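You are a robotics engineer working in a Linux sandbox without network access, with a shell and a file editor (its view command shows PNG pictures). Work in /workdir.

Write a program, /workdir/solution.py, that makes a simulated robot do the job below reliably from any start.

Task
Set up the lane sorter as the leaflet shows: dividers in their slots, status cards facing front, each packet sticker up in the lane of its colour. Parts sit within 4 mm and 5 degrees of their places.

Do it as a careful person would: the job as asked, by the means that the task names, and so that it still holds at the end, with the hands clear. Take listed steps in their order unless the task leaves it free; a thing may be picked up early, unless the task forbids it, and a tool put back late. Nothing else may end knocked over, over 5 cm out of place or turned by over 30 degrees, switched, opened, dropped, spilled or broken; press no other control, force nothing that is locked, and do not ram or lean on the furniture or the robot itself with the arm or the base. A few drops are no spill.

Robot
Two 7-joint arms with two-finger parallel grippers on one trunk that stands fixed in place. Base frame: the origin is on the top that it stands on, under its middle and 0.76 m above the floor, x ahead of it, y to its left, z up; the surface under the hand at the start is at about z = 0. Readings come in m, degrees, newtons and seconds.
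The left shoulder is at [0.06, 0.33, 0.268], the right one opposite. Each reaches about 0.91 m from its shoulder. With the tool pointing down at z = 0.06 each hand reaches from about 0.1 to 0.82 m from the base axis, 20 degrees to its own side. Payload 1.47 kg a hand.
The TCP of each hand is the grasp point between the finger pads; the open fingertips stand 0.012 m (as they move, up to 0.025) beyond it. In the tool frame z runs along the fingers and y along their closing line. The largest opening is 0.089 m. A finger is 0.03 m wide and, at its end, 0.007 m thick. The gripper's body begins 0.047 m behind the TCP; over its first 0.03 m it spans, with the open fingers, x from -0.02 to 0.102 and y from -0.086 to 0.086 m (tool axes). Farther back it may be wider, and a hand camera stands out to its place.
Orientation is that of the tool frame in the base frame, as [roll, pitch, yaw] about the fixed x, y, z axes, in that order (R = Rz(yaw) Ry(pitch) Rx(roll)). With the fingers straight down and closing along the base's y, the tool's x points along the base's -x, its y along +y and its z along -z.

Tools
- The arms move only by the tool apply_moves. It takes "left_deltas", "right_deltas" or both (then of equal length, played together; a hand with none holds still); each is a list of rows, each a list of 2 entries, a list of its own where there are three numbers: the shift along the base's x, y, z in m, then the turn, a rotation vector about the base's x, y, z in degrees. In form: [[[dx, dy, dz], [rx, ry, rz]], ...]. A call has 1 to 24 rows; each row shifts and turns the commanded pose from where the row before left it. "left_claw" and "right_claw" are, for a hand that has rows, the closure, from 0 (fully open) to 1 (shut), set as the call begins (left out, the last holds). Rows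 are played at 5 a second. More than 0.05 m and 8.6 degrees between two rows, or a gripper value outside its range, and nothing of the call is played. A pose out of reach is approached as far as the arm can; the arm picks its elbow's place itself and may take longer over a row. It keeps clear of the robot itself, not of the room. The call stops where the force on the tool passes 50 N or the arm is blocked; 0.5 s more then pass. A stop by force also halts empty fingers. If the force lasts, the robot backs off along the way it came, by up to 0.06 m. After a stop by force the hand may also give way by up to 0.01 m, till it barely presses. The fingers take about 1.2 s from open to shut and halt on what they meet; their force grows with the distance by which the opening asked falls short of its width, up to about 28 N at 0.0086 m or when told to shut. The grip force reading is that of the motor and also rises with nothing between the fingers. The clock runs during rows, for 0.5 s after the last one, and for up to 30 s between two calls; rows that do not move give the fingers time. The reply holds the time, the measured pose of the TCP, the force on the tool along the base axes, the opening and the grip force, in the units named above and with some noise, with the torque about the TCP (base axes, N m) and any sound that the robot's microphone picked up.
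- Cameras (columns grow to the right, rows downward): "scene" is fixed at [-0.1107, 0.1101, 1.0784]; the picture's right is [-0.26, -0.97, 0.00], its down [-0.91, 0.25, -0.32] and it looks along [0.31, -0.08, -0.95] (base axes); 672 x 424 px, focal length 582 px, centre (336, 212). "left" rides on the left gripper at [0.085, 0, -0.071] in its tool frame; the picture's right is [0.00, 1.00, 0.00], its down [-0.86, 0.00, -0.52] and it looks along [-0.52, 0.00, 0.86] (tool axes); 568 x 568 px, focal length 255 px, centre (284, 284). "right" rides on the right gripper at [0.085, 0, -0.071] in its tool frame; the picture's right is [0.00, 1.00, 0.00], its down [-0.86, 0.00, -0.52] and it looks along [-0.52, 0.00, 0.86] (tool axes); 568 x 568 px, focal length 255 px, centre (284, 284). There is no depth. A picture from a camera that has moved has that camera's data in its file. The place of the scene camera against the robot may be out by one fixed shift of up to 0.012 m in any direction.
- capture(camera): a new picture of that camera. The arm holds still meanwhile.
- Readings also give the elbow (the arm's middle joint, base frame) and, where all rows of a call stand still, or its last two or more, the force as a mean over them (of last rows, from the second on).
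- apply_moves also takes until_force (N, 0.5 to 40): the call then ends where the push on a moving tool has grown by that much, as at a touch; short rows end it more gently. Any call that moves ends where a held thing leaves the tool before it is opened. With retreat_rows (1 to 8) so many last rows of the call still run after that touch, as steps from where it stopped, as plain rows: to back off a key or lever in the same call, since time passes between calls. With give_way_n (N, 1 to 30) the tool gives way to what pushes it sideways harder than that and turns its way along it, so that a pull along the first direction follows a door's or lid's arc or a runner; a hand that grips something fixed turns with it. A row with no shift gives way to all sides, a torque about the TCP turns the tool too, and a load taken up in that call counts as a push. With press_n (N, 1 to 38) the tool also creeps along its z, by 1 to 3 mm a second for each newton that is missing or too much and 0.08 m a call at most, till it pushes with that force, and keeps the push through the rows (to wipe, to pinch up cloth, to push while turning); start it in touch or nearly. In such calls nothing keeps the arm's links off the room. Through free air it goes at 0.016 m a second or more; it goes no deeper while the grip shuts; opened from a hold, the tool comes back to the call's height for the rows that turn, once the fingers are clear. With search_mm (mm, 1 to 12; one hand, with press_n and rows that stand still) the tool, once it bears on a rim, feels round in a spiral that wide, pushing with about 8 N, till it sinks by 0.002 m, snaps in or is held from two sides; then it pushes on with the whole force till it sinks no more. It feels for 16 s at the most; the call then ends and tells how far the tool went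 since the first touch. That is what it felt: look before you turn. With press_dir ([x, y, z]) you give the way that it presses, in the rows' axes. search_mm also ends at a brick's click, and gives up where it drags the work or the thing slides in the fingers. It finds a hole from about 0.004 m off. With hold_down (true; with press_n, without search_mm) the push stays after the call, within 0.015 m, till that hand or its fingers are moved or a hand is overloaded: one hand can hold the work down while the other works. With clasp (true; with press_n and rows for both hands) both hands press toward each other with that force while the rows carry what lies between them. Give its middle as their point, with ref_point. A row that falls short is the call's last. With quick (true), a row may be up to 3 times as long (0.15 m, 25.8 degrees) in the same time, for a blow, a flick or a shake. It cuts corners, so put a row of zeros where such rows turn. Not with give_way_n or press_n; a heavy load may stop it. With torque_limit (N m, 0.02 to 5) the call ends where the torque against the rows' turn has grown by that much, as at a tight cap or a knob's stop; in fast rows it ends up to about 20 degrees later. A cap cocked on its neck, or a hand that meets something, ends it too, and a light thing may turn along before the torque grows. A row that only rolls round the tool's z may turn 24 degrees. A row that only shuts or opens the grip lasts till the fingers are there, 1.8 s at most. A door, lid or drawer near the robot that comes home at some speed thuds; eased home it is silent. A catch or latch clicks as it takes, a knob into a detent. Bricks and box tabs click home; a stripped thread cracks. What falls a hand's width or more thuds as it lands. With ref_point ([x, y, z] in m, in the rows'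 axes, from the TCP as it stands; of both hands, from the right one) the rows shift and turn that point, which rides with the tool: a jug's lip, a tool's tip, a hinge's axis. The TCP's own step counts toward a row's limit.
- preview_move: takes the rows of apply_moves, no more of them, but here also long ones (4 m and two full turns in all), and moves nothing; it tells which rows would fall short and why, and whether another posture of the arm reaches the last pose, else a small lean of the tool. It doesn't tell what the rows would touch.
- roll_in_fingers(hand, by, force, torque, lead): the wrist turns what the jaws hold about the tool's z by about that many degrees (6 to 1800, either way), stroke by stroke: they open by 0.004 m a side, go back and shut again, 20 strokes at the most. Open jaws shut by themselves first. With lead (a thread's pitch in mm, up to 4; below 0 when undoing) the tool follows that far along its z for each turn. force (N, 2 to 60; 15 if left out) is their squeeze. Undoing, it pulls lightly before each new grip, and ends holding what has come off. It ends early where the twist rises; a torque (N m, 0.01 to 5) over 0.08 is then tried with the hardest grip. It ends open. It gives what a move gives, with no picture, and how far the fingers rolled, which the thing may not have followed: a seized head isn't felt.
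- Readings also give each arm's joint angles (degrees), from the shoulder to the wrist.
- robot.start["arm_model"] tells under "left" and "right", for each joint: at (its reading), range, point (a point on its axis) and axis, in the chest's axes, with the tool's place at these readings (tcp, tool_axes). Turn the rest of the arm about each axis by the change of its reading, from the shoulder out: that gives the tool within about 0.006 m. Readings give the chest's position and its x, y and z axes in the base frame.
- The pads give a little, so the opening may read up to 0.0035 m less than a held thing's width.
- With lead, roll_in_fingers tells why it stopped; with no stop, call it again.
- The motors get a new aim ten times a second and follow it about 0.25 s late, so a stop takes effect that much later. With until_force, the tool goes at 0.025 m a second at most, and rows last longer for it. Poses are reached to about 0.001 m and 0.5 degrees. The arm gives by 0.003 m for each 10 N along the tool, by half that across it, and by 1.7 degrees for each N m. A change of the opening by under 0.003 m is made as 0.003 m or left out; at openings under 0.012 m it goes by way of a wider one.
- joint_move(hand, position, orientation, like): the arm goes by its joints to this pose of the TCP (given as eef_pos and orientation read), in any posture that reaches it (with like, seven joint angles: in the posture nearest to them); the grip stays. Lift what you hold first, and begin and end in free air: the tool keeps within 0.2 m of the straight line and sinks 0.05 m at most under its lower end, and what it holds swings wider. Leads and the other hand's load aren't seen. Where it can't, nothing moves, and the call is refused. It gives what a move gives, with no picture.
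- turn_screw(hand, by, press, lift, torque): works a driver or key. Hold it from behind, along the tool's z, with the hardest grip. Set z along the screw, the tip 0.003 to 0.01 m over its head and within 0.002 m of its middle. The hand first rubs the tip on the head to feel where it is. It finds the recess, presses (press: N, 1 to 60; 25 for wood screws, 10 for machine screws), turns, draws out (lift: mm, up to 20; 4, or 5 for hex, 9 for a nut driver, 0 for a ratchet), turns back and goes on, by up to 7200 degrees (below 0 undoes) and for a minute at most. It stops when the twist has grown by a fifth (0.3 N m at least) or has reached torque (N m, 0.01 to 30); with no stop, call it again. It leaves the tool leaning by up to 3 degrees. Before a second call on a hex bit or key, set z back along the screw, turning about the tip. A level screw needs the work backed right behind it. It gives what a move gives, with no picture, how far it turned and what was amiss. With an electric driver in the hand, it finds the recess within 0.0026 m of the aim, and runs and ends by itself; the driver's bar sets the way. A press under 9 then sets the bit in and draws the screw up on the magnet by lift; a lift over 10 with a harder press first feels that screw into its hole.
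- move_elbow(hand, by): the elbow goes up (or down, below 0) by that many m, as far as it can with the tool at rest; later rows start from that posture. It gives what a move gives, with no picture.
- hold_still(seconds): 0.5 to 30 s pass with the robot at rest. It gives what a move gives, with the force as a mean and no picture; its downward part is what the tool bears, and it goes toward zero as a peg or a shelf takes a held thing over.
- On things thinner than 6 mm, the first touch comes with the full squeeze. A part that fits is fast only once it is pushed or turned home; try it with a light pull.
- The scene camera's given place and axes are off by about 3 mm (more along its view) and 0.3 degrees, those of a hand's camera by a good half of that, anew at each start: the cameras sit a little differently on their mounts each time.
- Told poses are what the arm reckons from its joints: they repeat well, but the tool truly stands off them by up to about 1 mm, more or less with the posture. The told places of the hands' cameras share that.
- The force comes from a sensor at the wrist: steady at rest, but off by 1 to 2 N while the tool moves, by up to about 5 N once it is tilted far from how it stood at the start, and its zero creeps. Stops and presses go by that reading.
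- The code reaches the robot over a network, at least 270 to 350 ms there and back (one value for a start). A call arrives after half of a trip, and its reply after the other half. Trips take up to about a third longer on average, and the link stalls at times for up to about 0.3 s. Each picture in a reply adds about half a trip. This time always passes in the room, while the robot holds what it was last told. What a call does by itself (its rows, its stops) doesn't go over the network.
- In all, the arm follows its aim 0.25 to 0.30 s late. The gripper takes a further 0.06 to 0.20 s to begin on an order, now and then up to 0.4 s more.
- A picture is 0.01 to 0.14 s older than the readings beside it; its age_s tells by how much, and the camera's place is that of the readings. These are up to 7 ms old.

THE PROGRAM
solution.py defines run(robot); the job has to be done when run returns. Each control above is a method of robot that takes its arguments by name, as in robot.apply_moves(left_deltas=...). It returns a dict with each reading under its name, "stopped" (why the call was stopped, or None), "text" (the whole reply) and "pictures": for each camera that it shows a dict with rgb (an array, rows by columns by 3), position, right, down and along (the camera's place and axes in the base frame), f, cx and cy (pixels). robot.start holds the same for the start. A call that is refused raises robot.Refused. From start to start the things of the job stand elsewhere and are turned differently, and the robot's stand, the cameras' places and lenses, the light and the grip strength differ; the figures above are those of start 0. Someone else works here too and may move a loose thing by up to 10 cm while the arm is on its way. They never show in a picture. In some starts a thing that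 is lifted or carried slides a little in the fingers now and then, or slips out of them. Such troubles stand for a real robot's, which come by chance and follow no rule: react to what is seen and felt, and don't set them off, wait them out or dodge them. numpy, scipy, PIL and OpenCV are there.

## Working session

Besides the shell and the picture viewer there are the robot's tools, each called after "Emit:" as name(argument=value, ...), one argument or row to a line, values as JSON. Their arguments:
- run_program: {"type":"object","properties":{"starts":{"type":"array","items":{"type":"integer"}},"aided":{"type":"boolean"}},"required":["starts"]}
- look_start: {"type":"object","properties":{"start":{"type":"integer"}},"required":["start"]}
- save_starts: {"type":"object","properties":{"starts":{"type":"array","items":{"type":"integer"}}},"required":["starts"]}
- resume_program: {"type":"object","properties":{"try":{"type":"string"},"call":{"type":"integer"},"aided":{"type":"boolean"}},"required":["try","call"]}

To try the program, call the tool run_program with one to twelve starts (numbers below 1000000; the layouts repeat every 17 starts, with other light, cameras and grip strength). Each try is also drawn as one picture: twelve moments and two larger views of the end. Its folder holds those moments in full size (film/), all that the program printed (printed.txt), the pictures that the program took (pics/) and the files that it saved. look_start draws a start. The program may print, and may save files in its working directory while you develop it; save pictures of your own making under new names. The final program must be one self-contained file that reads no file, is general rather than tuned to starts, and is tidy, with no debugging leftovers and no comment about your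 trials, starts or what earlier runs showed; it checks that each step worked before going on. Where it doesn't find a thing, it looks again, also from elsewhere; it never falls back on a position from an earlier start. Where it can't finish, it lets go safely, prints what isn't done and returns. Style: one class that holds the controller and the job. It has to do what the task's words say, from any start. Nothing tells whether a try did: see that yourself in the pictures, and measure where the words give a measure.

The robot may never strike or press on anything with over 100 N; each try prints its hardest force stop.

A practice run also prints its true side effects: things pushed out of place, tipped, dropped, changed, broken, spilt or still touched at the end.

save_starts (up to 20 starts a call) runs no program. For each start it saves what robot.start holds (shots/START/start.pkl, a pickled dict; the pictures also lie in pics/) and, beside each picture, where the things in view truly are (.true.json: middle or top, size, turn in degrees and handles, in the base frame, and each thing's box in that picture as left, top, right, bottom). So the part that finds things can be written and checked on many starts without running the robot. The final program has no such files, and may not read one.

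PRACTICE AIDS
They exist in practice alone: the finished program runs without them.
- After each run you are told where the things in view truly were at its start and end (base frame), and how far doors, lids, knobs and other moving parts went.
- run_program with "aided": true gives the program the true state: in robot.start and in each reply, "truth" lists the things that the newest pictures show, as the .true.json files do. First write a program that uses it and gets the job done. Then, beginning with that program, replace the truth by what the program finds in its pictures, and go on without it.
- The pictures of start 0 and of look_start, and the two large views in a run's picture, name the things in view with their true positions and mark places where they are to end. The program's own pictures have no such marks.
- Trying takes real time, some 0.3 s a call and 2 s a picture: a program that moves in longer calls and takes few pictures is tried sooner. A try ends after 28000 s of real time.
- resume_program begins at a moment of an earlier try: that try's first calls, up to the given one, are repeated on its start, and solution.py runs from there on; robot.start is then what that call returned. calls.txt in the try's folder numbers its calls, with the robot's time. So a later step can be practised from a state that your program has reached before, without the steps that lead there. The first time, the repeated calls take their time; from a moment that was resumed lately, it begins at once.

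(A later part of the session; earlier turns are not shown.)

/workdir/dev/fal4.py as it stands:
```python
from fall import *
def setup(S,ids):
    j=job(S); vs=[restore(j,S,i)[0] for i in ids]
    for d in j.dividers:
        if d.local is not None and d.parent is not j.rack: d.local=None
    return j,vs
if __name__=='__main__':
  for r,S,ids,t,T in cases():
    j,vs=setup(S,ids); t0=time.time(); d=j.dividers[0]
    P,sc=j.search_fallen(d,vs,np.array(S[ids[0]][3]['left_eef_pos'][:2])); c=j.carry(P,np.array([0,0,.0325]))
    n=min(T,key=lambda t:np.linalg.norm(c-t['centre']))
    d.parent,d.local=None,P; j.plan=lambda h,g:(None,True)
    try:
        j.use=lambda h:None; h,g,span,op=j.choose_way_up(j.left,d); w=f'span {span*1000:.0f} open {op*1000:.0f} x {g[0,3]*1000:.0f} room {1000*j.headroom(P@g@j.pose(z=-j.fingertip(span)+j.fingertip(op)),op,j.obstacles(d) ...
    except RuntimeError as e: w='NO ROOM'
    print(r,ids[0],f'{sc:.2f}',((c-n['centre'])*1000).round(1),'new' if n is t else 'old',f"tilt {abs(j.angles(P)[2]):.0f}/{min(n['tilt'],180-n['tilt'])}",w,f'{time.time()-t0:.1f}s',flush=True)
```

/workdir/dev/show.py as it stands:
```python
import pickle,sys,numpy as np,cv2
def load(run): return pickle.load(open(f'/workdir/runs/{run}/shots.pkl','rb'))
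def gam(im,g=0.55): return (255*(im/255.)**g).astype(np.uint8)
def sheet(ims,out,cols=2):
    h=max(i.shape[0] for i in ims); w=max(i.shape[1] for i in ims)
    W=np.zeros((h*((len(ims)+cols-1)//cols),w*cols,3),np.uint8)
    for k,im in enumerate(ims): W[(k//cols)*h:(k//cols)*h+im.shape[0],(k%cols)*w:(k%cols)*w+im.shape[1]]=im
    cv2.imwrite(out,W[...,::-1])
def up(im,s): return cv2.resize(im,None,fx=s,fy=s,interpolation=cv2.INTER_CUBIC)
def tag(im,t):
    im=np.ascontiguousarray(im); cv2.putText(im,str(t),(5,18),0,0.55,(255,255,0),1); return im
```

```bash
cd /workdir && sed -n 870,1310p dev/core.py
```

```text
        return free[self.cast(view, pixels[free])[0] > depth - 0.0005]

    def outline(self, view, thing):
        """The thing's edge points in sight, each with the change of colour to expect across it."""
        pose = self.where(thing)
        seen = self.unhidden(view, self.carry(pose, thing.points))
        points = thing.points[seen]
        pixels = self.project(view, self.carry(pose, points))
        along = self.project(view, self.carry(pose, points + MM * thing.directions[seen])) - pixels
        length = np.linalg.norm(along, axis=1)
        normals = along[:, ::-1] * (-1, 1) / (length[:, None] + 1e-9)
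        ahead, behind = (self.cast(view, pixels + side * normals) for side in (0.8, -0.8))
        level = (ahead[2] * behind[2]).sum(1) > 0.99
        level &= np.isclose(ahead[0], behind[0], atol=0.004)
        first, second = PALETTE[ahead[1]], PALETTE[behind[1]]
        plain = (ahead[1] == behind[1]) & (level | (first.max(1) < 75) | thing.thin)
        hue = self.chroma(first) - self.chroma(second)
        tinted = np.linalg.norm(hue, axis=1) > 0.1
        hue[level] = (first - second)[level]
        hue /= np.linalg.norm(hue, axis=1, keepdims=True) + 1e-9
        shade = np.log(first.sum(1) / second.sum(1))
        weights = np.where(tinted[:, None], hue, np.where(shade < 0, -1, 1)[:, None] / 3)
        signed = tinted | (np.abs(shade) > 0.9)
        # What borders on black may lie in its shadow.
        sure = signed & (tinted | (np.minimum(first.max(1), second.max(1)) > 40))
        keep = (length > 0.25) & ~plain
        return Record(view=view, points=points[keep], normals=normals[keep],
                      weights=weights[keep], signed=signed[keep], sure=sure[keep],
                      axis=np.abs(thing.directions[seen][keep]).argmax(1))

    def edge_pixels(self, outline, pose):
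        return self.project(outline.view, self.carry(pose, outline.points))

    def edge_strength(self, outline, pose, radius):
        """Contrast of the expected kind at half-pixel steps across each edge point."""
        offsets = np.arange(-radius - 1, radius + 1.1, 0.5)
        line = (self.edge_pixels(outline, pose)[:, None]
                + offsets[:, None] * outline.normals[:, None])
        along = (outline.normals[:, ::-1] * (1, -1))[:, None]
        colours = sum(cv2.remap(outline.view.image, (line + step * along).astype(np.float32), None,
                                cv2.INTER_LINEAR) for step in (-1.5, 0, 1.5)) / 3
        profile = (colours * outline.weights[:, None]).sum(-1)
        level = colours.mean((1, 2))[:, None] + 25
        change = (profile[:, 4:] - profile[:, :-4]) / level
        return np.where(outline.signed[:, None], np.maximum(change, 0), np.abs(change))

    def nearest_edges(self, outline, pose, radius):
        """Offset (pixels) and strength of the picture's edge that goes with each edge point."""
        strength = self.edge_strength(outline, pose, radius + 0.5)
        before, middle, after = strength[:, :-2], strength[:, 1:-1], strength[:, 2:]
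        offsets = np.arange(-radius, radius + 0.1, 0.5)
        peaks = middle * ((middle >= before) & (middle > after))
        best = (np.arange(len(peaks)), (peaks * np.exp(-(offsets / radius) ** 2)).argmax(1))
        bend = np.minimum(before[best] - 2 * middle[best] + after[best], -1e-6)
        fraction = np.clip((before[best] - after[best]) / (2 * bend), -1, 1)
        return offsets[best[1]] + 0.5 * fraction, peaks[best]

    # ---- Finding and measuring -------------------------------------------------------------

    def shift(self, thing, free, steps):
        """A small move in the thing's frame; a step is a mm, or the turn that moves its end so."""
        size = np.abs(thing.corners).max() / MM
        values = np.zeros(6)
        values[list(free)] = steps
        return self.pose_mm(*values[:3], *np.degrees(values[3:] / size))

    def align(self, thing, view, free, reach):
        """Move the thing, by up to reach mm in three ways, to where its edges agree best."""
        outline, pose = self.outline(view, thing), self.where(thing)
        if len(outline.points) < 12:
            return
        free = free[:3]
        pixels = self.edge_pixels(outline, pose)
        rates = np.array([
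            ((self.edge_pixels(outline, pose @ self.shift(thing, free, unit)) - pixels)
             * outline.normals).sum(1) for unit in np.eye(len(free))])
        trials = np.array(list(product(np.linspace(-reach, reach, 17), repeat=len(free))))
        radius = int(min(reach * np.abs(rates).sum(0).max(), 30)) + 1
        strength = self.edge_strength(outline, pose, radius)
        votes = np.pad(strength / (strength + 0.15), ((0, 0), (1, 1)))
        columns = np.clip(2 * (trials @ rates + radius) + 1.5, 0, votes.shape[1] - 1).astype(int)
        scores = votes[np.arange(len(votes)), columns].mean(1)
        scores *= 1 - 0.03 * ((trials / reach) ** 2).sum(1)
        thing.local = thing.local @ self.shift(thing, free, trials[scores.argmax()])

    def refine(self, thing, views, free, hand=None, radii=(4, 3, 2, 2)):
        """Fit the thing's pose, and a hand's camera mount if given, to the views' edges.

        Returns the share of the clear-cut edge points that found an edge, in the worst view.
        """
        outlines = [self.outline(view, thing) for view in views]
        if min(outline.sure.sum() for outline in outlines) < 12:
            return 0.0
        start = thing.local
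        values = np.r_[np.zeros(len(free)), hand.mount if hand else []]
        stiffness = np.r_[np.full(len(free), 0.15), (0.3, 0.3, 0.3, 3, 3, 3) if hand else []]

        def set_values(trial):
            thing.local = start @ self.shift(thing, free, trial[:len(free)])
            if hand:
                hand.mount = trial[len(free):]

        def across(outline):
            return (self.edge_pixels(outline, self.where(thing)) * outline.normals).sum(1)

        def misfit(trial, goals, weights):
            set_values(trial)
            errors = np.concatenate([across(outline) for outline in outlines]) - goals
            return np.r_[errors * weights, trial * stiffness]

        for radius in radii:
            found = [self.nearest_edges(each, self.where(thing), radius) for each in outlines]
            offsets, strengths = np.concatenate(found, axis=1)
            goals = np.concatenate([across(outline) for outline in outlines]) + offsets
            values = least_squares(misfit, values, loss='cauchy', f_scale=0.25 * radius,
                                   args=(goals, np.minimum(strengths / 0.15, 1)), max_nfev=12).x
            set_values(values)
        return min(self.agreement(outline, self.where(thing)) for outline in outlines)

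    def agreement(self, outline, pose):
        """Share of the clear-cut edge points that lie on an edge, each direction counting alike."""
        offsets, strengths = self.nearest_edges(outline, pose, 2)
        met = (np.abs(offsets) < 1.5) & (strengths > 0.05)
        counted = outline.sure | (outline.signed & met)
        overall = met[counted].mean()
        groups = [met[counted & (outline.axis == axis)] for axis in (X, Y, Z)]
        return min((group.sum() + 12 * overall) / (len(group) + 12) for group in groups)

    def fit(self, thing, view, free=(X, Y, YAW), reach=10):
        if reach > 12:
            self.align(thing, view, free, reach)
        self.align(thing, view, free, min(reach, 10))
        return self.refine(thing, [view], free)

    def fit_mount(self, hand, views):
        """Fit a camera's mount and the sorter's pose together; say whether all views agree."""
        before = self.base.local
        for depth in (0, 6, -6):
            hand.mount = np.array([0, 0, depth, 0, 0, 0], float)
            places = []
            for view in views:
                self.base.local = before
                self.fit(self.base, view, reach=12)
                places.append(self.base.local[:2, 3])
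            self.base.local = self.pose(*np.mean(places, 0), 0, self.angles(self.base.local)[0])
            self.refine(self.base, views, (X, Y, YAW), hand, radii=(9, 7, 5, 4))
            if self.refine(self.base, views, (X, Y, YAW), hand) > 0.75:
                return True
        self.base.local, hand.mount = before, np.zeros(6)
        return False

    def probe(self, thing, view, places, z):
        """How well the picture's colours suit the thing at each (x, y, yaw) at height z."""
        maps = self.colour_maps(view)
        turn = np.radians(places[:, 2:])
        cos, sin = np.cos(turn), np.sin(turn)
        scores = 1
        for key, weight, pairs in thing.probes:
            x, y, height = pairs.reshape(-1, 3).T
            points = np.stack(np.broadcast_arrays(places[:, :1] + cos * x - sin * y,
                                                  places[:, 1:2] + sin * x + cos * y,
                                                  height + z), axis=-1)
            values = self.lookup(maps[key], self.project(view, points))
            contrast = np.tanh(3 * (values[:, ::2] - values[:, 1::2]))
            count = len(pairs) - 0.6 * np.isnan(contrast).sum(1)
            scores = scores * np.maximum(np.nansum(contrast, axis=1) / count, 0.05) ** weight
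        return scores

    def search(self, thing, view, centre, half_range, z=0.0):
        """Look for the thing, in any heading, round a point; say whether it is found."""
        size = np.abs(thing.corners[:, :2]).max()
        step = np.array([0.007 + size / 30, 0.007 + size / 30, 8.0])
        offsets = np.arange(-half_range, half_range + step[0] / 2, step[0])
        places = np.array(list(product(centre[0] + offsets, centre[1] + offsets,
                                       np.arange(0, 360, step[2]))))
        scores = np.concatenate([self.probe(thing, view, chunk, z)
                                 for chunk in np.array_split(places, len(places) // 8000 + 1)])
        neighbours = np.array(list(product((0, -1, 1), repeat=3)))
        before, results = (thing.parent, thing.local), []
        thing.parent = None
        for _ in range(5):
            place = places[scores.argmax()]
            apart = np.abs(places - place)
            turn = np.minimum(apart[:, 2], 360 - apart[:, 2])
            scores[(apart[:, :2].max(1) < size / 2) & (turn < 40)] = -np.inf
            for scale in (0.5, 0.5, 0.25, 0.25):
                trials = place + neighbours * step * scale
                trial_scores = self.probe(thing, view, trials, z)
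                place = trials[trial_scores.argmax()]
            thing.local = self.pose(place[0], place[1], z, place[2])
            share = self.fit(thing, view, reach=8 + size / MM / 14)
            results.append((share + trial_scores.max(), share, trial_scores.max(), thing.local))
        _, share, score, thing.local = max(results, key=lambda result: result[0])
        found = share > thing.agreement and score > 0.4 and share + score > 1
        if not found:
            thing.parent, thing.local = before
        return found

    def search_fallen(self, part, views, centre):
        """The pose, lying or leaning in any way, in which a divider's rim best suits the views.

        A guess is x and y of the middle, the height of the lowest corner, yaw, pitch and roll.
        Many random guesses are sifted and improved on ever sharper maps of lines.
        """
        half = np.array([0.078, 0, 0.0315])
        steps = np.linspace(-0.8, 0.8, 6)
        rim = half * np.array([[(step, 0, side) for step in steps] for side in (-1, 1)]
                              + [[(side, 0, step) for step in steps] for side in (-1, 1)])

        def unpack(guesses):
            turns = Rotation.from_euler('ZYX', guesses[:, 3:], degrees=True).as_matrix()
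            return turns, guesses[:, :3] + np.outer(np.abs(turns[:, Z]) @ half, (0, 0, 1))

        def rate(guesses, maps):
            turns, middles = unpack(guesses)
            points = middles[:, None] + rim.reshape(-1, 3) @ turns.transpose(0, 2, 1)
            sides = 0
            for view, lines in zip(views, maps):
                pixels = self.project(view, points).reshape(-1, *rim.shape[:2], 2)
                ways = self.direction(pixels[:, :, -1:] - pixels[:, :, :1])
                rays = middles - self.camera(view)[:3, 3]
                facing = np.abs((rays * turns[..., Y]).sum(1)) / np.linalg.norm(rays, axis=1)
                # Seen edge on, any single line would pass for a divider.
                trust = np.minimum(0.4 + 2.5 * facing, 1)[:, None] / len(views)
                sides = sides + trust * self.lookup(lines, pixels, ways).mean(-1)
            off_leaflet = self.carry(np.linalg.inv(self.leaflet.local), middles)[:, X] < 0
            return off_leaflet * (np.exp(np.log(sides + 0.1) @ (0.3, 0.3, 0.2, 0.2)) - 0.1)

        random = np.random.default_rng(int(views[0].image.sum()))
        guesses = random.uniform((*centre - 0.18, 0, 0, -45, 0),
                                 (*centre + 0.18, 0.03, 180, 45, 180), (300000, 6))
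        sharp = [self.strange_lines(view) for view in views]
        for keep, radius in ((1500, 5), (300, 3), (60, 1), (20, 0)):
            disc = cv2.getStructuringElement(cv2.MORPH_ELLIPSE, (2 * radius + 1, 2 * radius + 1))
            maps = [np.dstack([cv2.GaussianBlur(cv2.dilate(line, disc), (0, 0), 0.7 + radius / 2)
                               for line in lines]) for lines in sharp]
            scores = np.concatenate([rate(chunk, maps) for chunk in np.array_split(guesses, 30)])
            guesses = guesses[np.argsort(-scores)[:keep]]
            for _ in range(6):
                spread = (0.5 + radius) * np.linspace(0, 1.5, 9000 // keep)[:, None, None]
                trials = random.normal(guesses, spread * (MM, MM, MM, 0.7, 1, 2))
                trials[..., Z] = np.clip(trials[..., Z], 0, 0.04)
                scores = rate(trials.reshape(-1, 6), maps).reshape(-1, keep)
                guesses = trials[scores.argmax(0), np.arange(keep)]
        best = guesses[scores.max(0).argmax()]
        yaw, pitch, roll = best[YAW], best[PITCH], (best[ROLL] + 90) % 180 - 90
        # An edge that is all but level lies on something level.
        pose = self.pose(*unpack(best[None])[1][0], yaw, pitch if abs(pitch) > 3 else 0,
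                         roll if abs(roll) < 86 else 90)
        return pose @ self.pose(z=-part.height / 2), scores.max()

    def track(self, thing, view, free=(X, Y, YAW), reach=10):
        """Fit the thing near where it was last; if it isn't there, change nothing."""
        before = thing.local
        found = self.fit(thing, view, free, reach) > thing.agreement
        if not found:
            thing.local = before
        return found

    def turn_by_print(self, card, view):
        """Turn the card's model round if the face in view says that the print is on the other."""
        pose = self.where(card)
        side = np.sign((np.linalg.inv(pose) @ self.camera(view))[X, 3])
        contrasts = []
        for z in np.arange(31, 47, 2):
            row = self.carry(pose, MM * np.array([(side, y, z) for y in range(-30, 31)]))
            row = row[self.unhidden(view, row)]
            if len(row) > 30:
                brightness = self.lookup(view.image, self.project(view, row)).max(1)
                # Strokes are narrow and get filled in; broad shadows are left as they are.
                contrasts.append(np.mean(1 - brightness / (grey_closing(brightness, 15) + 1e-3)))
        if len(contrasts) >= 3 and (np.mean(contrasts) > PRINT_CONTRAST) != (side < 0):
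            card.local = card.local @ self.pose(yaw=180)

    # ---- Moving ----------------------------------------------------------------------------

    def take_readings(self, readings):
        """Keep the hands' state; raise if one of them has lost what it held."""
        for hand in (self.left, self.right):
            tool = Rotation.from_euler('xyz', readings[f'{hand.side}_orientation'], degrees=True)
            hand.local = np.eye(4)
            hand.local[:3, :3] = tool.as_matrix() @ TOOL_DOWN
            hand.local[:3, 3] = readings[f'{hand.side}_eef_pos']
            hand.opening = readings[f'{hand.side}_finger_gap']
            hand.joints = readings[f'{hand.side}_joint angles']
        for hand in (self.left, self.right):
            if hand.load is not None and not self.holds(hand):
                self.attach(hand.load, None)
                hand.load = None
                raise RuntimeError('it slipped out of the fingers')

    def level(self, pose, z=None, rise=0.0):
        """The hand's pose with the jaws level, at height z or raised by so much."""
        height = pose[Z, 3] + rise if z is None else z
        return self.pose(*pose[:2, 3], height, *self.angles(pose)[:2])

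    @staticmethod
    def wrist_angle(hand, stance):
        """What the last joint reads at a stance while the elbow is up."""
        bearing = np.arctan2(stance[Y] - hand.sign * SHOULDER_Y, stance[X] - SHOULDER_X)
        return hand.sign * (stance[YAW] - np.degrees(bearing)) - 180

    def stance(self, hand, pose, wrist):
        """A pose as (x, y, z, yaw, pitch, roll), its yaw wound to bring the wrist near an angle."""
        stance = np.r_[pose[:3, 3], self.angles(pose)]
        stance[YAW] += hand.sign * 360 * round((wrist - self.wrist_angle(hand, stance)) / 360)
        return stance

    def strain(self, hand, pose):
        """How awkward a pose is: with the wrist wound up, or drawn in close to the shoulder."""
        wrist = self.wrist_angle(hand, self.stance(hand, pose, WRIST_MIDDLE))
        x, y, _ = self.carry(pose, np.array([0, 0, 0.25]))
        cramped = max(0.195 - np.hypot(x - SHOULDER_X, y - hand.sign * SHOULDER_Y), 0)
        return 0.05 * abs(wrist) + max(abs(wrist - WRIST_MIDDLE) - 110, 0) + 3000 * cramped

    @staticmethod
    def route(start, end):
        """Stances that lead from one to another: up, out into the open, across, in, and down."""
        across = np.linalg.norm(end[:2] - start[:2])
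        turn = abs(end[YAW] - start[YAW])
        if across < 0.004 and turn < 2:
            return [start, end]
        stances = [np.r_[each[:2], max(each[Z], CARRY_Z), each[3:]] for each in (start, end)]
        if across > 0.12 or turn > 30:
            stances[1:1] = [np.r_[max(each[X], OPEN_X), each[1:]] for each in stances]
        route = [start]
        for stance in stances:
            if all((np.abs(stance - other) > (0.004, 0.004, 0.004, 2, 2, 2)).any()
                   for other in (route[-1], end)):
                route.append(stance)
        return [*route, end]

    def rows(self, start, end, step, turn=8):
        """Rows of at most so many m and degrees that lead from one stance to another."""
        change = end - start
        count = int(max(np.linalg.norm(change[:3]) / step, np.linalg.norm(change[3:]) / turn)) + 1
        poses = [self.pose(*stance) for stance in np.linspace(start, end, count + 1)]
        return [[(after[:3, 3] - before[:3, 3]).tolist(),
                 Rotation.from_matrix(after[:3, :3] @ before[:3, :3].T)
                 .as_rotvec(degrees=True).tolist()] for before, after in zip(poses, poses[1:])]

    def plan(self, hand, goal):
        """The route to a pose, winding the wrist the better way, and whether the arm can do it."""
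        start = self.stance(hand, hand.local, hand.joints[6])
        ends = [self.stance(hand, goal, wrist) for wrist in (-100, 100)]
        wrists = {round(self.wrist_angle(hand, end)): end for end in ends}
        usable = [wrist for wrist in wrists if abs(wrist - WRIST_MIDDLE) < 205]
        usable.sort(key=lambda wrist: abs(wrist - WRIST_MIDDLE) + abs(wrist - hand.joints[6]) / 10)
        routes = [self.route(start, wrists[wrist]) for wrist in usable]
        for route in routes:
            rows = [row for leg in zip(route, route[1:]) for row in self.rows(*leg, 1, 90)]
            if 'fall short' not in self.robot.preview_move(**{f'{hand.side}_deltas': rows})['text']:
                return route, True
        return routes[0], False

    def go(self, hand, stance, step=0.04, opening=None, **options):
        """Go straight to a stance; return why the robot stopped, if it did."""
        rows = self.rows(self.stance(hand, hand.local, hand.joints[6]), stance, step)
        if opening is not None:
            options[f'{hand.side}_claw'] = float(np.clip(1 - opening / FULL_OPENING, 0, 1))
        for first in range(0, len(rows), 24):
            options[f'{hand.side}_deltas'] = rows[first:first + 24]
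            reply = self.robot.apply_moves(**options)
            self.take_readings(reply)
            if reply['stopped']:
                return reply['stopped']
        return None

    def move(self, hand, goal, **options):
        """Go straight to a pose that is near."""
        return self.go(hand, self.stance(hand, goal, hand.joints[6]), **options)

    def is_at(self, hand, goal):
        distance, turn = self.difference(hand.local, goal)
        return distance < 0.004 and turn < 2

    def come_over(self, hand, part, goal, clearance, opening=None):
        """Come straight down through free air to stand so high over a pose at a part's grip."""
        above, near = self.level(goal, CARRY_Z), self.level(goal, rise=clearance)
        self.travel(hand, above, opening)
        if self.is_at(hand, above):
            self.move(hand, near, step=0.025)
        if not self.is_at(hand, near):
            self.failed_grips.add((hand.side, id(part.grip)))
            raise RuntimeError('the hand did not get where it should')

    def feel_down(self, hand, goal, force):
        """Go slowly to a pose; say whether the hand touched something on the way."""
        touched = self.move(hand, goal, step=0.005, until_force=force)
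        if not touched and not self.is_at(hand, goal):
            raise RuntimeError('the arm cannot reach down')
        return bool(touched)

    def travel(self, hand, goal, opening=None):
        """Take the hand as near as it gets to a pose, over everything that stands on the table."""
        route, _ = self.plan(hand, goal)
        for start, stance in zip(route, route[1:]):
            last_and_high = stance is route[-1] and start[Z] > CARRY_Z - 0.01
            stopped = self.go(hand, stance, opening=opening if last_and_high else None)
            if stopped and 'force' in stopped:
                raise RuntimeError(f'the {hand.side} arm met something on its way')
            twisted = abs(hand.joints[2]) > 70 and abs(self.wrist_angle(hand, stance)) < 130
            if (twisted and stance[X] >= OPEN_X) or not self.is_at(hand, self.pose(*stance)):
                self.change_posture(hand, stance)
        if opening is not None and abs(hand.opening - opening) > 0.003:
            self.set_opening(hand, opening)

    def change_posture(self, hand, stance):
        """Try to get to a stance by the joints, well above the table, with the elbow up."""
        high = max(stance[Z], 0.3)
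        self.move(hand, self.pose(z=high - hand.local[Z, 3]) @ hand.local)
        wrist = self.wrist_angle(hand, stance)
        like = [wrist + 180 - hand.sign * stance[YAW], -25, 0, hand.joints[3], 0, 75,
                np.clip(wrist, -170, 170)]
        tool = Rotation.from_matrix(self.pose(*stance)[:3, :3] @ TOOL_DOWN)
        with suppress(self.robot.Refused):
            self.take_readings(self.robot.joint_move(
                hand=hand.side, position=[float(stance[X]), float(stance[Y]), float(high)],
                orientation=tool.as_euler('xyz', degrees=True).tolist(),
                like=[float(angle) for angle in like]))
        self.move(hand, self.pose(*stance))

    def park(self, hand):
        goal = self.pose(0.3, hand.sign * 0.5, 0.4, hand.sign * 170)
        if not self.is_at(hand, goal):
            self.travel(hand, goal)

    def other(self, hand):
        return self.right if hand is self.left else self.left

    def use(self, hand):
        """Make room for this hand by parking the other."""
        self.park(self.other(hand))


def run(robot):
    LaneSorterJob(robot).run()
```

```bash
cd /workdir && ls runs | tail -30; cat dev/build.sh; cat dev/wrap.py; cat dev/mk.sh; cat dev/drop2.py; grep -h "mount" runs/021*/log.txt | head -30
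```

```text
016_start48
016_start52
016_start55
017_start41
017_start62
017_start63
017_start64
017_start65
017_start69
017_start72
017_start77
018_start0
018_start1
018_start2
018_start3
018_start5
018_start7
018_start8
018_start9
019_start2
019_start7
020_start2
020_start3
020_start7
021_start0
021_start1
021_start4
021_start5
021_start8
021_start9
#!/bin/bash
cd /workdir
if [ "$1" = final ]; then cp dev/core.py solution.py; else cat dev/core.py dev/wrap.py > solution.py; fi
python -c "import ast;ast.parse(open('solution.py').read())" && awk 'length>100{print FILENAME": "FNR" too long"}' dev/core.py


import pickle, time, traceback
np.set_printoptions(precision=1, suppress=True, linewidth=200)


class Spy:
    def __init__(s, robot): s._r = robot; s.truth = robot.start.get('truth'); s.last = robot.start; s.n = 0; s.pic = None
    def __getattr__(s, k):
        f = getattr(s._r, k)
        if not callable(f) or k == 'Refused': return f
        def g(**kw):
            s.n += 1
            r = f(**kw)
            if k == 'capture': s.truth = r.get('truth'); s.pic = r['pictures'][kw['camera']]
            elif k != 'preview_move': s.last = r
            elif 'fall short' in r['text']: s.log('PREVIEW', r['text'][:330].replace('\n', ' '))
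            return r
        return g


class Dev(LaneSorterJob):
    def __init__(s, robot):
        s.f = open('log.txt', 'w'); s.shots = []; s.depth = 0
        super().__init__(Spy(robot)); s.robot.log = s.log
    def log(s, *a): print(f"[{s.robot.n} {s.robot.last.get('time_s', 0):.0f}s]", *a, file=s.f, flush=True)
    def things(s): return [s.base, s.rack, s.leaflet, *s.parts]
    def state(s):
        nm = lambda p: None if p is None else getattr(p, 'name', None) or p.side
        return {t.name: (nm(t.parent), t.local, getattr(t, 'seat', None), getattr(t, 'done', None)) for t in s.things()}, (s.left.mount.copy(), s.right.mount.copy())
    def look(s, hand):
        v = super().look(hand); v.index = len(s.shots); v.truth = s.robot.truth
        pic = dict(s.robot.pic)
        rd = {k: x for k, x in s.robot.last.items() if k not in ('pictures', 'text', 'truth', 'arm_model')}
        s.shots.append(['', hand.side, pic, rd, s.robot.truth, s.state()])
        return v
    def terr(s, thing, truth):
        if not truth or thing.local is None: return ''
        n = thing.name
        n = ('lane sorter base' if n == 'sorter base' else 'divider rack' if n == 'rack' else 'short lane divider' if 'divider' in n
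             else n.replace(' card', ' status card').replace(' packet', '-stickered packet'))
        P = s.where(thing); c = [t for t in truth if t['name'] == n]
        if not c: return ''
        mid = s.carry(P, (thing.corners.min(0) + thing.corners.max(0)) / 2)
        t = min(c, key=lambda t: np.linalg.norm(np.subtract(t['centre'], mid)))
        d = (mid - t['centre']) @ P[:3, :3] * 1000
        dy = (s.angles(P)[0] - t['yaw'] - 90 + 180) % 360 - 180
        return f'err {d} {dy:.1f}'
    def fit(s, thing, view, free=(X, Y, YAW), reach=10):
        b = thing.local; a = super().fit(thing, view, free, reach)
        D = np.linalg.inv(b) @ thing.local
        s.log('  ' * s.depth, f'fit #{view.index} {thing.name} {a:.2f} d', np.r_[D[:3, 3] * 1000, s.angles(D)], s.terr(thing, view.truth))
        return a
    def search_fallen(s, part, views, centre):
        P, sc = super().search_fallen(part, views, centre); k = part.parent, part.local; part.parent, part.local = None, P
        T = [t for v in views for t in v.truth or []]
        s.log('  ' * s.depth, f'fallen #{views[0].index} {sc:.2f}', s.carry(np.linalg.inv(s.base.local) @ P, np.array([0, 0, .0325])) * 1000, s.angles(np.linalg.inv(s.base.local) @ P), s.terr(part, T).rsplit(' ', 1)[0]); part.parent, part.local = k
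        return P, sc
    def choose_way_up(s, hand, part):
        h, g, span, op = super().choose_way_up(hand, part); s.log('  ' * s.depth, f'way {h.side} span {span*1000:.0f} open {op*1000:.0f} x {g[0,3]*1000:.0f}'); return h, g, span, op
    def probe(s, *a):
        r = super().probe(*a); s.score = r.max(); return r
    def go(s, hand, stance, step=0.04, opening=None, **o):
        try:
            r = super().go(hand, stance, step, opening, **o)
        finally:
            L = s.robot.last; txt = L['text']
            s.log('  ' * s.depth, 'go', hand.side[0], np.r_[stance[:3] * 1000, stance[3:]].round(), 'off', (hand.local[:3, 3] - stance[:3]) * 1000, f'gap {hand.opening*1000:.1f}',
                  'F', np.array(L[f'{hand.side}_force']), 'q', np.array(hand.joints).round().astype(int), f"ez {L[f'{hand.side}_elbow'][2]:.2f}", (np.array(L[f'{hand.side}_elbow'][:2])*100).astype(int), (L['stopped'] or '')[:70], ' '.join(l for l in txt.split('\n') if 'heard' in l))
        return r
    def run(s):
        try:
            super().run()
            if s.robot.truth is not None:
                s.robot.capture(camera='scene'); s.final(s.robot.truth)
        except Exception:
            s.log(traceback.format_exc()); print(traceback.format_exc()[-600:])
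        finally:
            pickle.dump(s.shots, open('shots.pkl', 'wb'))
    def final(s, T):
        b = [t for t in T if t['name'] == 'lane sorter base'][0]
        B = s.pose(b['centre'][0], b['centre'][1], 0, b['yaw'] + 90) @ s.pose(-0.001); o = []
        for p in s.parts:
            if not hasattr(p, 'seat'): continue
            k = p.parent, p.local; p.parent, p.local = None, B @ p.seat
            o.append(p.name[0] + p.name.split()[1][0] + ':' + s.terr(p, T)[4:].replace('  ', ' ')); p.parent, p.local = k
        s.log('FINAL', *o)


def _traced(name):
    def g(s, *a, **k):
        lab = ' '.join(getattr(x, 'name', None) or getattr(x, 'side', '') for x in a if isinstance(x, Record))
        s.log('  ' * s.depth + '>', name, lab); s.depth += 1
        try:
            r = getattr(LaneSorterJob, name)(s, *a, **k)
            if name in ('search', 'check', 'is_seated', 'inspect', 'read_leaflet'): s.log('  ' * s.depth + '<', name, r)
            if name == 'calibrate': s.log('  mount', a[0].mount.round(2).tolist())
            return r
        except Exception as e:
            s.log('  ' * s.depth + '!', name, e); raise
        finally: s.depth -= 1
    setattr(Dev, name, g)


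for _n in 'calibrate read_leaflet install pick place check is_seated inspect finish locate search take_stock put_back change_posture find_fallen take_up hand_over'.split(): _traced(_n)


def run(robot):
    Dev(robot).run()
#!/bin/bash
# mk.sh seed lo hi
cd /workdir; dev/build.sh; cat dev/core.py dev/wrap.py dev/drop2.py > solution.py
sed -i "s/for _ in range(8):/for _ in range(5):/; s/^SEED = 0/SEED = $1/; s/LO, HI = .*/LO, HI = $2, $3/" solution.py

class Drop(Dev):
    LO, HI = 0.55, 1.0
    def place(s, h, part):
        if part.kind == 'divider' and part.name not in s.dropped:
            s.dropped.add(part.name); rng = s.rng
            a = s.level(h.local, CARRY_Z); b = s.level(s.base.local @ part.seat @ part.grip, CARRY_Z); f = rng.uniform(s.LO, s.HI)
            sa = s.stance(h, a, h.joints[6]); sb = s.stance(h, b, h.joints[6]); g = s.pose(*(sa + f * (sb - sa)))
            s.travel(h, g); s.move(h, g @ s.pose(0, 0, 0, 0, rng.uniform(-20, 20), rng.uniform(-10, 10)))
            s.log('DROP', part.name, round(f, 2)); s.move(h, s.pose(y=-0.03) @ g, opening=0.03)
        super().place(h, part)
    def grasp(s, hand, part, span):
        try: super().grasp(hand, part, span)
        finally:
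            if span > 0.06 or s.other(hand).load is not None: s.look(hand)
    def hand_over(s, giver, part):
        t = super().hand_over(giver, part); v = s.look(t); s.log('  in hand', s.terr(part, v.truth)); return t
    def run(s):
        s.rng = np.random.default_rng(int(s.robot.start['pictures']['left']['rgb'].sum()) + SEED); s.dropped = set()
        try:
            s.prepare()
            for d in s.dividers: s.install(d)
            s.robot.capture(camera='scene'); s.parts = s.dividers; s.final(s.robot.truth)
        except RuntimeError as e: print('Stopped', e)
        except Exception:
            s.log(traceback.format_exc()); print(traceback.format_exc()[-600:])
        finally:
            pickle.dump(s.shots, open('shots.pkl', 'wb'))


SEED = 0


def run(robot):
    Drop(robot).run()
[18 25s]   mount [-1.8, -2.3, -2.03, 0.19, -0.25, -0.25]
[37 58s]   mount [1.08, -2.95, -1.45, 0.1, -0.09, -0.25]
[18 26s]   mount [-1.32, -2.12, 1.65, 0.84, -0.66, -0.11]
[37 60s]   mount [1.93, 0.01, 2.08, 0.04, -0.22, 0.04]
[18 27s]   mount [-1.45, -0.78, 2.19, 0.12, 0.08, -0.03]
[37 61s]   mount [2.79, 2.54, 3.55, 0.18, -0.04, 0.16]
[18 25s]   mount [-0.61, 1.99, 0.79, 0.18, 0.01, 0.08]
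[37 59s]   mount [1.4, -0.67, -0.34, 0.15, -0.1, 0.07]
[18 26s]   mount [-1.24, 1.42, -1.26, 0.14, -0.25, -0.09]
[37 60s]   mount [0.97, -1.25, 0.85, -0.63, 0.29, 0.05]
[18 24s]   mount [-1.87, 0.87, 0.02, 0.07, -0.16, 0.06]
[37 57s]   mount [0.33, 0.97, 1.56, 0.04, -0.01, 0.02]
```

```bash
cd /workdir && cat dev/rp.py; cat dev/dl.sh; cat dev/fal5.py; cat dev/sum.py; cat dev/chk.py
```

```text
"""replay helper for Dev logs"""
import sys; sys.path.insert(0,"/workdir/dev")
from off import *
def restore(j,S,i,nxt=False):
    """state as it was when shot i was taken (nxt: as of the next shot, for things not held)"""
    st,m=S[i][5]; by={t.name:t for t in (j.base,j.rack,j.leaflet,*j.parts)}; by['left']=j.left; by['right']=j.right
    for n,(p,l,seat,done) in st.items():
        t=by[n]; t.parent=None if p is None else by[p]; t.local=l
        if seat is not None: t.seat=seat; t.done=done
    j.left.mount,j.right.mount=m[0].copy(),m[1].copy(); j.left.load=j.right.load=None
    return view(j,S[i]),by
def show(run,items,out='/workdir/view/a.png',cols=2,sc=1.4,fit=None):
    S=load(run); j=job(S); ims=[]
    for it in items:
        i,names=it[0],it[1]
        v,by=restore(j,S,i); th=[by[n] for n in names]; t=''
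        if len(it)>2: t=f'{j.fit(th[0],v,*it[2:]):.2f}'
        ims.append(tag(draw(j,v,th,sc),f'{i} {t}'))
    sheet(ims,out,cols)
TN=lambda n:('lane sorter base' if n == 'sorter base' else 'divider rack' if n == 'rack' else 'short lane divider' if 'divider' in n else n.replace(' card', ' status card').replace(' packet', '-stickered packet'))
def terr(j,thing,T):
    P=j.where(thing); c=[t for t in T or [] if t['name']==TN(thing.name)]
    if not c: return np.full(4,np.nan)
    mid=j.carry(P,(thing.corners.min(0)+thing.corners.max(0))/2)
    t=min(c,key=lambda t:np.linalg.norm(np.subtract(t['centre'],mid)))
    return np.r_[(mid-t['centre'])@P[:3,:3]*1000,(j.angles(P)[0]-t['yaw']-90+180)%360-180].round(1)
def crop(j,v,t,half=70,sc=5,things=None,at=None):
    im=draw(j,v,things if things is not None else [t],sc); p=j.carry(j.where(t),(t.corners.min(0)+t.corners.max(0))/2 if at is None else np.array(at))
    c=j.project(v,p)*sc; h=int(half*sc); x=int(np.clip(568*sc-c[0],h,568*sc-h)); y=int(np.clip(480*sc-c[1],h,480*sc-h)); return np.ascontiguousarray(im[y-h:y+h,x-h:x+h])
#!/bin/bash
for r in /workdir/runs/$1*; do echo == $(basename $r); grep -E 'DROP|fallen #|way |in hand|FINAL|^\[[0-9]* [0-9]*s\]   +! (pick|place|take_up|find_fallen|locate)' $r/log.txt | grep -v 'slipped out' | sed 's/  */ /g; s/ [0-9]*s\]/]/' | cut -c1-120; done
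from fal4 import *
ims=[]
for r,i in eval(sys.argv[1]):
    S=load(r); j=job(S); vs=[restore(j,S,k)[0] for k in (i,i+1,i+2)]; d=[x for x in j.dividers if x.local is None][0]
    P,sc=j.search_fallen(d,vs,np.array(S[i][3]['left_eef_pos'][:2])); d.parent,d.local=None,P; O=j.obstacles(d)
    rise=j.fingertip(d.height)+d.width/2-PINCH_DEPTH; out=[]
    for along,yaw,roll in product((50,35,20,5),(0,180),(90,-90)):
        g=P@j.pose(0,0,d.height/2,yaw,0,roll)@j.pose(-along*MM,0,rise)
        if g[Z,Z]<0.3: continue
        op=0.071; q=g@j.pose(z=-j.fingertip(.065)+j.fingertip(op))
        h=np.array([j.headroom(q,op,c) for c in np.array_split(O,400)]); c=np.array_split(O,400)[h.argmin()]; p=c[np.argmin([j.headroom(q,op,x[None]) for x in c])]
        out.append(f'{h.min()*1000:.0f}@{(j.carry(np.linalg.inv(q),p)*1000).round().astype(int).tolist()}z{p[2]*1000:.0f}')
    print(r,round(sc,2),*out)
    im=np.ascontiguousarray(gam(S[i+1][2]['rgb'],0.8)); ims.append(np.ascontiguousarray(im[:400,50:520][::-1,::-1]))
sheet(ims,'/workdir/view/a.png',4)
import sys,re,glob,collections,numpy as np
for r in sorted(glob.glob(f'/workdir/runs/{sys.argv[1]}*')):
    L=open(r+'/log.txt').read().split('\n'); print('==',r.split('/')[-1])
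    A=collections.defaultdict(list); ctx=''; insearch=False
    for l in L:
        if '> search' in l: insearch=True; best=[]
        m=re.search(r'fit #(\d+) (.*?) (\d\.\d\d) d',l)
        if m:
            k=m[2].split()[-1] if 'divider' not in m[2] else 'divider'
            if insearch: best.append((float(m[3]),k,m[1]))
            else: A[k].append((float(m[3]),m[1]))
        if '< search' in l: insearch=False; b=max(best); A['s:'+b[1]].append((b[0],b[2]))
    print('  low:',*[k+' '+','.join(f'{a:.2f}#{i}' for a,i in sorted(v)[:2])+';' for k,v in A.items()])
    ez=[float(x) for l in L for x in re.findall(r'ez (\d\.\d+)',l)]
    print('  min elbow',min(ez),'postures',sum('> change_posture' in l for l in L),'heard',[re.search(r'\[(\d+)',l)[1]+l.split('heard')[1][:12] for l in L if 'heard' in l])
    for l in L:
        if 'FINAL' in l:
            E=re.findall(r'(\w\w):\[(.*?)\] (\S+)',l); print('  final',*[f"{n}:{np.linalg.norm([float(x) for x in v.split()]):.1f}/{abs(float(t)):.0f}" for n,v,t in E])
"""chk.py: lines 'start bx by byaw  then 11 x (x y z yaw)' in mm; order: 3 dividers, cards y b g r, packets y b g r"""
import sys,numpy as np
for l in sys.stdin:
    v=[float(x) for x in l.split()]
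    if not v: continue
    bx,by,w=v[1:4]; a=np.radians(w+90); R=np.array([[np.cos(a),-np.sin(a)],[np.sin(a),np.cos(a)]]); P=np.array(v[4:]).reshape(11,4)
    q=(P[:,:2]-(bx,by))@R+(1,0); L=(142.5,47.5,-47.5,-142.5)
    d=sorted(range(3),key=lambda i:q[i,1]); q[:3]=q[d]
    G=np.array([(0,y,47) for y in (-95,0,95)]+[(85,y,105) for y in L]+[(0,y,14.5+h/2) for y,h in zip(L,(40,31,35,46))])
    e=np.linalg.norm(np.c_[q,P[:,2]]-G,axis=1); t=np.abs((P[:,3]-w+180)%360-180)
    print(int(v[0]),'worst mm %.1f'%e.max(),'worst deg',t.max())
```

```bash
cd /workdir && grep -H "mount" runs/01[2-9]*/log.txt runs/02*/log.txt | sed 's/runs\///; s/\/log.txt//' | awk '{print}' | python -c "
import sys,re,numpy as np
A=[]
for l in sys.stdin:
    m=re.match(r'(\S+?):.*mount \[(.*)\]',l); v=[float(x) for x in m[2].split(',')]; A.append(v)
    if max(map(abs,v[3:]))>0.45: print(m[1],v)
A=np.array(A); print(len(A),A.mean(0).round(2),A.std(0).round(2))
"; sed -n 1,45p runs/021_start1/log.txt | cut -c1-170; cat dev/off.py
```

```text
014_start18 [-3.07, -0.09, 0.41, 0.8, -0.44, -0.07]
014_start18 [1.64, 0.16, 1.6, -0.7, 0.12, -0.22]
014_start29 [2.25, 3.29, 1.26, 0.71, -0.35, 0.14]
015_start32 [1.44, -4.68, -1.19, -0.66, -0.05, -0.42]
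015_start35 [-1.27, -2.49, 2.27, -0.54, 0.13, -0.11]
018_start1 [-1.46, -1.95, 1.64, 0.67, -0.58, -0.1]
018_start2 [-0.32, -0.07, 1.65, 0.51, -0.06, -0.18]
018_start2 [0.43, -1.68, 2.23, -0.54, 0.25, -0.07]
018_start7 [-1.5, 0.11, -0.84, -0.76, 0.44, -0.04]
019_start7 [-1.76, -0.33, -0.75, -0.55, 0.39, -0.07]
020_start3 [1.22, 1.32, -2.76, -0.52, 0.03, 0.08]
020_start7 [-1.16, 0.16, -0.73, -0.64, 0.31, -0.0]
021_start1 [-1.32, -2.12, 1.65, 0.84, -0.66, -0.11]
021_start8 [0.97, -1.25, 0.85, -0.63, 0.29, 0.05]
99 [-0.2   0.01  0.37 -0.01 -0.02 -0.02] [1.63 1.55 1.85 0.32 0.18 0.13]
[2 6s]  go l [300. 500. 400. 170.   0.   0.] off [ 1.   0.7 -0.2] gap 88.9 F [ 0.   0.  -0.2] q [  1 -37 -22 118 -13  97 -29] ez 0.53 [-7 35]  
[2 6s] > locate right sorter base
[4 8s]    go r [290.   0. 340. -20.   0.   0.] off [-0.1  0.1  0.6] gap 88.9 F [-0.1  0.  -0.1] q [ 86 -17 -26 114  -8  81 -98] ez 0.56 [  8 -37]  
[6 10s]   > search sorter base 
[6 10s]      fit #0 sorter base 1.00 d [ 2.7  3.4  0.  -0.7  0.   0. ] err [ 3.   3.7 -0.5] 0.3
[6 10s]      fit #0 sorter base 0.34 d [ 5.8  0.2  0.  -0.6  0.   0. ] err [ 1.4 -4.7 -0.5] -179.6
[6 10s]      fit #0 sorter base 0.45 d [ 8.1 12.2  0.  -4.1  0.   0. ] err [100.1 135.2  -0.5] -97.1
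[6 10s]      fit #0 sorter base 0.50 d [14.8  7.1  0.   1.5  0.   0. ] err [108.2  -0.3  -0.5] -83.5
[6 10s]      fit #0 sorter base 0.37 d [-14.7  -2.3   0.   -3.4   0.    0. ] err [ 139.6 -123.3   -0.5] 93.6
[6 10s]     < search True
[6 10s] > calibrate right
[8 13s]    go r [260. -90. 220. -30.   0.   0.] off [-0.3  0.4 -0.5] gap 88.9 F [-0.3  0.1  0.1] q [ 79 -34 -25 146 -15  66 -86] ez 0.54 [  5 -45]  
[12 19s]    go r [ 260.  -30.  280. -120.    0.    0.] off [0.2 0.4 0. ] gap 88.9 F [-0.1 -0.3 -0.1] q [ 66 -23  -8 131  -3  72   0] ez 0.56 [  3 -39]  
[16 24s]    go r [ 260.   30.  220. -210.    0.    0.] off [ 0.4 -0.1 -0.1] gap 88.9 F [-0.1  0.1 -0.2] q [ 54 -10   7 129   2  61  90] ez 0.57 [  5 -32]  
[18 26s]    fit #1 sorter base 1.00 d [-1.  -0.8  0.   0.1  0.   0. ] err [ 2.   2.9 -0.5] 0.4
[18 26s]    fit #2 sorter base 0.82 d [ 1.9 -3.7  0.   0.1  0.   0. ] err [ 5.   0.  -0.5] 0.4
[18 26s]    fit #3 sorter base 0.97 d [-3.  -4.3  0.   0.1  0.   0. ] err [ 0.  -0.6 -0.5] 0.4
[18 26s]   mount [-1.32, -2.12, 1.65, 0.84, -0.66, -0.11]
[18 26s] > read_leaflet 
[21 34s]    go r [382. -82. 320.   0. -20.   0.] off [-0.3  1.8 -0.7] gap 88.9 F [-0.2  0.2 -0.1] q [  65  -27  -17  131  -25   64 -122] ez 0.55 [  3 -41]  
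[23 36s]   > search leaflet 
[23 36s]      fit #4 leaflet 0.69 d [-7.2  9.9  0.  -1.2  0.   0. ] 
[23 36s]      fit #4 leaflet 0.39 d [-14.5  -4.6   0.    4.2   0.    0. ] 
[23 36s]      fit #4 leaflet 0.10 d [3.2 5.4 0.  0.6 0.  0. ] 
[23 36s]      fit #4 leaflet 0.33 d [-20.2 -13.1   0.   -2.2   0.    0. ] 
[23 36s]      fit #4 leaflet 0.23 d [10.9  1.3  0.   4.7  0.   0. ] 
[23 36s]     < search True
[23 36s]   < read_leaflet ('yellow', 'blue', 'green', 'red')
[25 42s]  go r [ 300. -500.  400. -170.    0.    0.] off [ 0.6 -0.8 -1.1] gap 88.9 F [0.  0.2 0.1] q [ 11 -40 -28 118 -18  99 -23] ez 0.52 [ -8 -38]  
[25 42s] > calibrate left
[27 48s]    go l [260.  28. 220.  30.   0.   0.] off [-0.6 -0.4  0. ] gap 88.9 F [0.1 0.1 0.2] q [ 55 -20   1 138   0  62 -94] ez 0.56 [ 3 37]  
[31 53s]    go l [260. -32. 280. 120.   0.   0.] off [-0.3  0.1  0. ] gap 88.9 F [-0.1  0.3 -0.2] q [ 44 -13  16 122   4  71  -2] ez 0.56 [ 3 33]  
[35 59s]    go l [260. -92. 220. 210.   0.   0.] off [-0.3  0.   0.3] gap 88.9 F [0.1 0.2 0.2] q [ 40   0  25 118   0  62  94] ez 0.56 [ 8 28]  
[37 60s]    fit #5 sorter base 0.99 d [-1.2 -2.1  0.   0.8  0.   0. ] err [ 0.4 -0.8 -0.5] 0.1
[37 60s]    fit #6 sorter base 0.99 d [-0.  -1.8  0.   0.7  0.   0. ] err [ 1.6 -0.6 -0.5] -0.0
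[37 60s]    fit #7 sorter base 1.00 d [-1.7 -1.2  0.   0.7  0.   0. ] err [-0.   0.  -0.5] -0.0
[37 60s]   mount [1.93, 0.01, 2.08, 0.04, -0.22, 0.04]
[37 60s] > install divider 1
[37 60s]   > locate left rack
[39 67s]      go l [300. 317. 340.  20.   0.   0.] off [-0.1 -0.8 -0.3] gap 88.9 F [ 0.  -0.1 -0.1] q [  64  -62  -31  134  -28  102 -118] ez 0.45 [-1 55]  
[41 68s]     > search rack 
[41 68s]        fit #8 rack 0.97 d [-0.6 -6.8  0.  -1.4  0.   0. ] err [-0.3  1.1  3.9] -0.4
[41 68s]        fit #8 rack 0.42 d [ 8.2  0.7  0.  -3.3  0.   0. ] err [13.9 14.7  3.9] -90.3
[41 68s]        fit #8 rack 0.71 d [-8.6  5.8  0.   0.6  0.   0. ] err [ 0.2 65.6  3.9] 179.6
[41 68s]        fit #8 rack 0.20 d [-6.6 16.6  0.   0.6  0.   0. ] err [-0.2 86.8  3.9] -0.4
import sys,time; sys.path.insert(0,'/workdir/dev')
from show import *; from core import *
np.set_printoptions(precision=2,suppress=True,linewidth=200)
class Fake:
    def __init__(s,rd): s.start=rd
    def hold_still(s,seconds): return s.rd
    def capture(s,camera): return {'pictures':{camera:s.pic}}
def job(S):
    f=Fake(S[0][3]); return LaneSorterJob(f)
def view(j,s):
    j.robot.pic=s[2]; j.robot.rd=s[3]; return j.look(getattr(j,s[1]))
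def truth(S,i,name,near=None):
    for k in list(range(i,-1,-1))+list(range(i,len(S))):
        c=[t for t in S[k][4] if t['name']==name]
        if c: return c[0] if near is None else min(c,key=lambda t:np.linalg.norm(np.subtract(t['centre'],near)))
def tpose(j,t):
    P=j.pose(t['centre'][0],t['centre'][1],t['foot_top_z'][0],t['yaw']+90)
    if t['name']=='lane sorter base': P=P@j.pose(-0.001)
    return P
def err(j,P,Q):
    D=np.linalg.inv(Q)@P; return np.r_[D[:3,3]*1000,j.angles(D)].round(1)
def draw(j,v,things,sc=1.5,g=0.7):
    im=gam(np.clip(v.image,0,255).astype(np.uint8),g); im[~v.free]=(im[~v.free]*0.6+np.array([0,40,40])).astype(np.uint8); im=up(im,sc)
    for t in things:
        if t.local is None: continue
        o=j.outline(v,t)
        if not len(o.points): continue
        P=j.where(t); px=j.edge_pixels(o,P); off,st=j.nearest_edges(o,P,2); ok=(np.abs(off)<1.5)&(st>0.05)
        for p,k,sg in zip(px,ok,o.signed):
            cv2.circle(im,(int((p[0]+.5)*sc*4-2),int((p[1]+.5)*sc*4-2)),3,((0,255,0) if sg else (0,200,255)) if k else ((255,0,0) if sg else (255,0,255)),-1,shift=2)
    return im[:int(480*sc)][::-1,::-1]
RUNS=[f'007_start{r}' for r in (2,3,7,8,9,13)]
def calibrated(r):
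    S=load(r); j=job(S); j.search(j.base,view(j,S[0]),(0.28,0),0.24)
    for h,ids in ((j.right,(2,3,4)),(j.left,(6,7,8))):
        vs=[view(j,S[i]) for i in ids]
        for k in range(2): a=j.refine(j.base,vs,(X,Y,YAW),h)
    return S,j
def setscene(j,S,i,skip=()):
    """put all things where the truth has them (base: keep)"""
    T=S[i][4]
    for c in COLOURS:
        for th,n in ((j.cards[c],c+' status card'),(j.packets[c],c+'-stickered packet')):
            t=truth(S,i,n); th.parent=None; th.local=tpose(j,t)
            if th.kind=='card': th.local=th.local
    D=[t for t in T if t['name']=='short lane divider']
    for k,d in enumerate(j.dividers): d.parent=None; d.local=tpose(j,D[k]) if k<len(D) else None
    j.rack.local=tpose(j,truth(S,i,'divider rack'))
```

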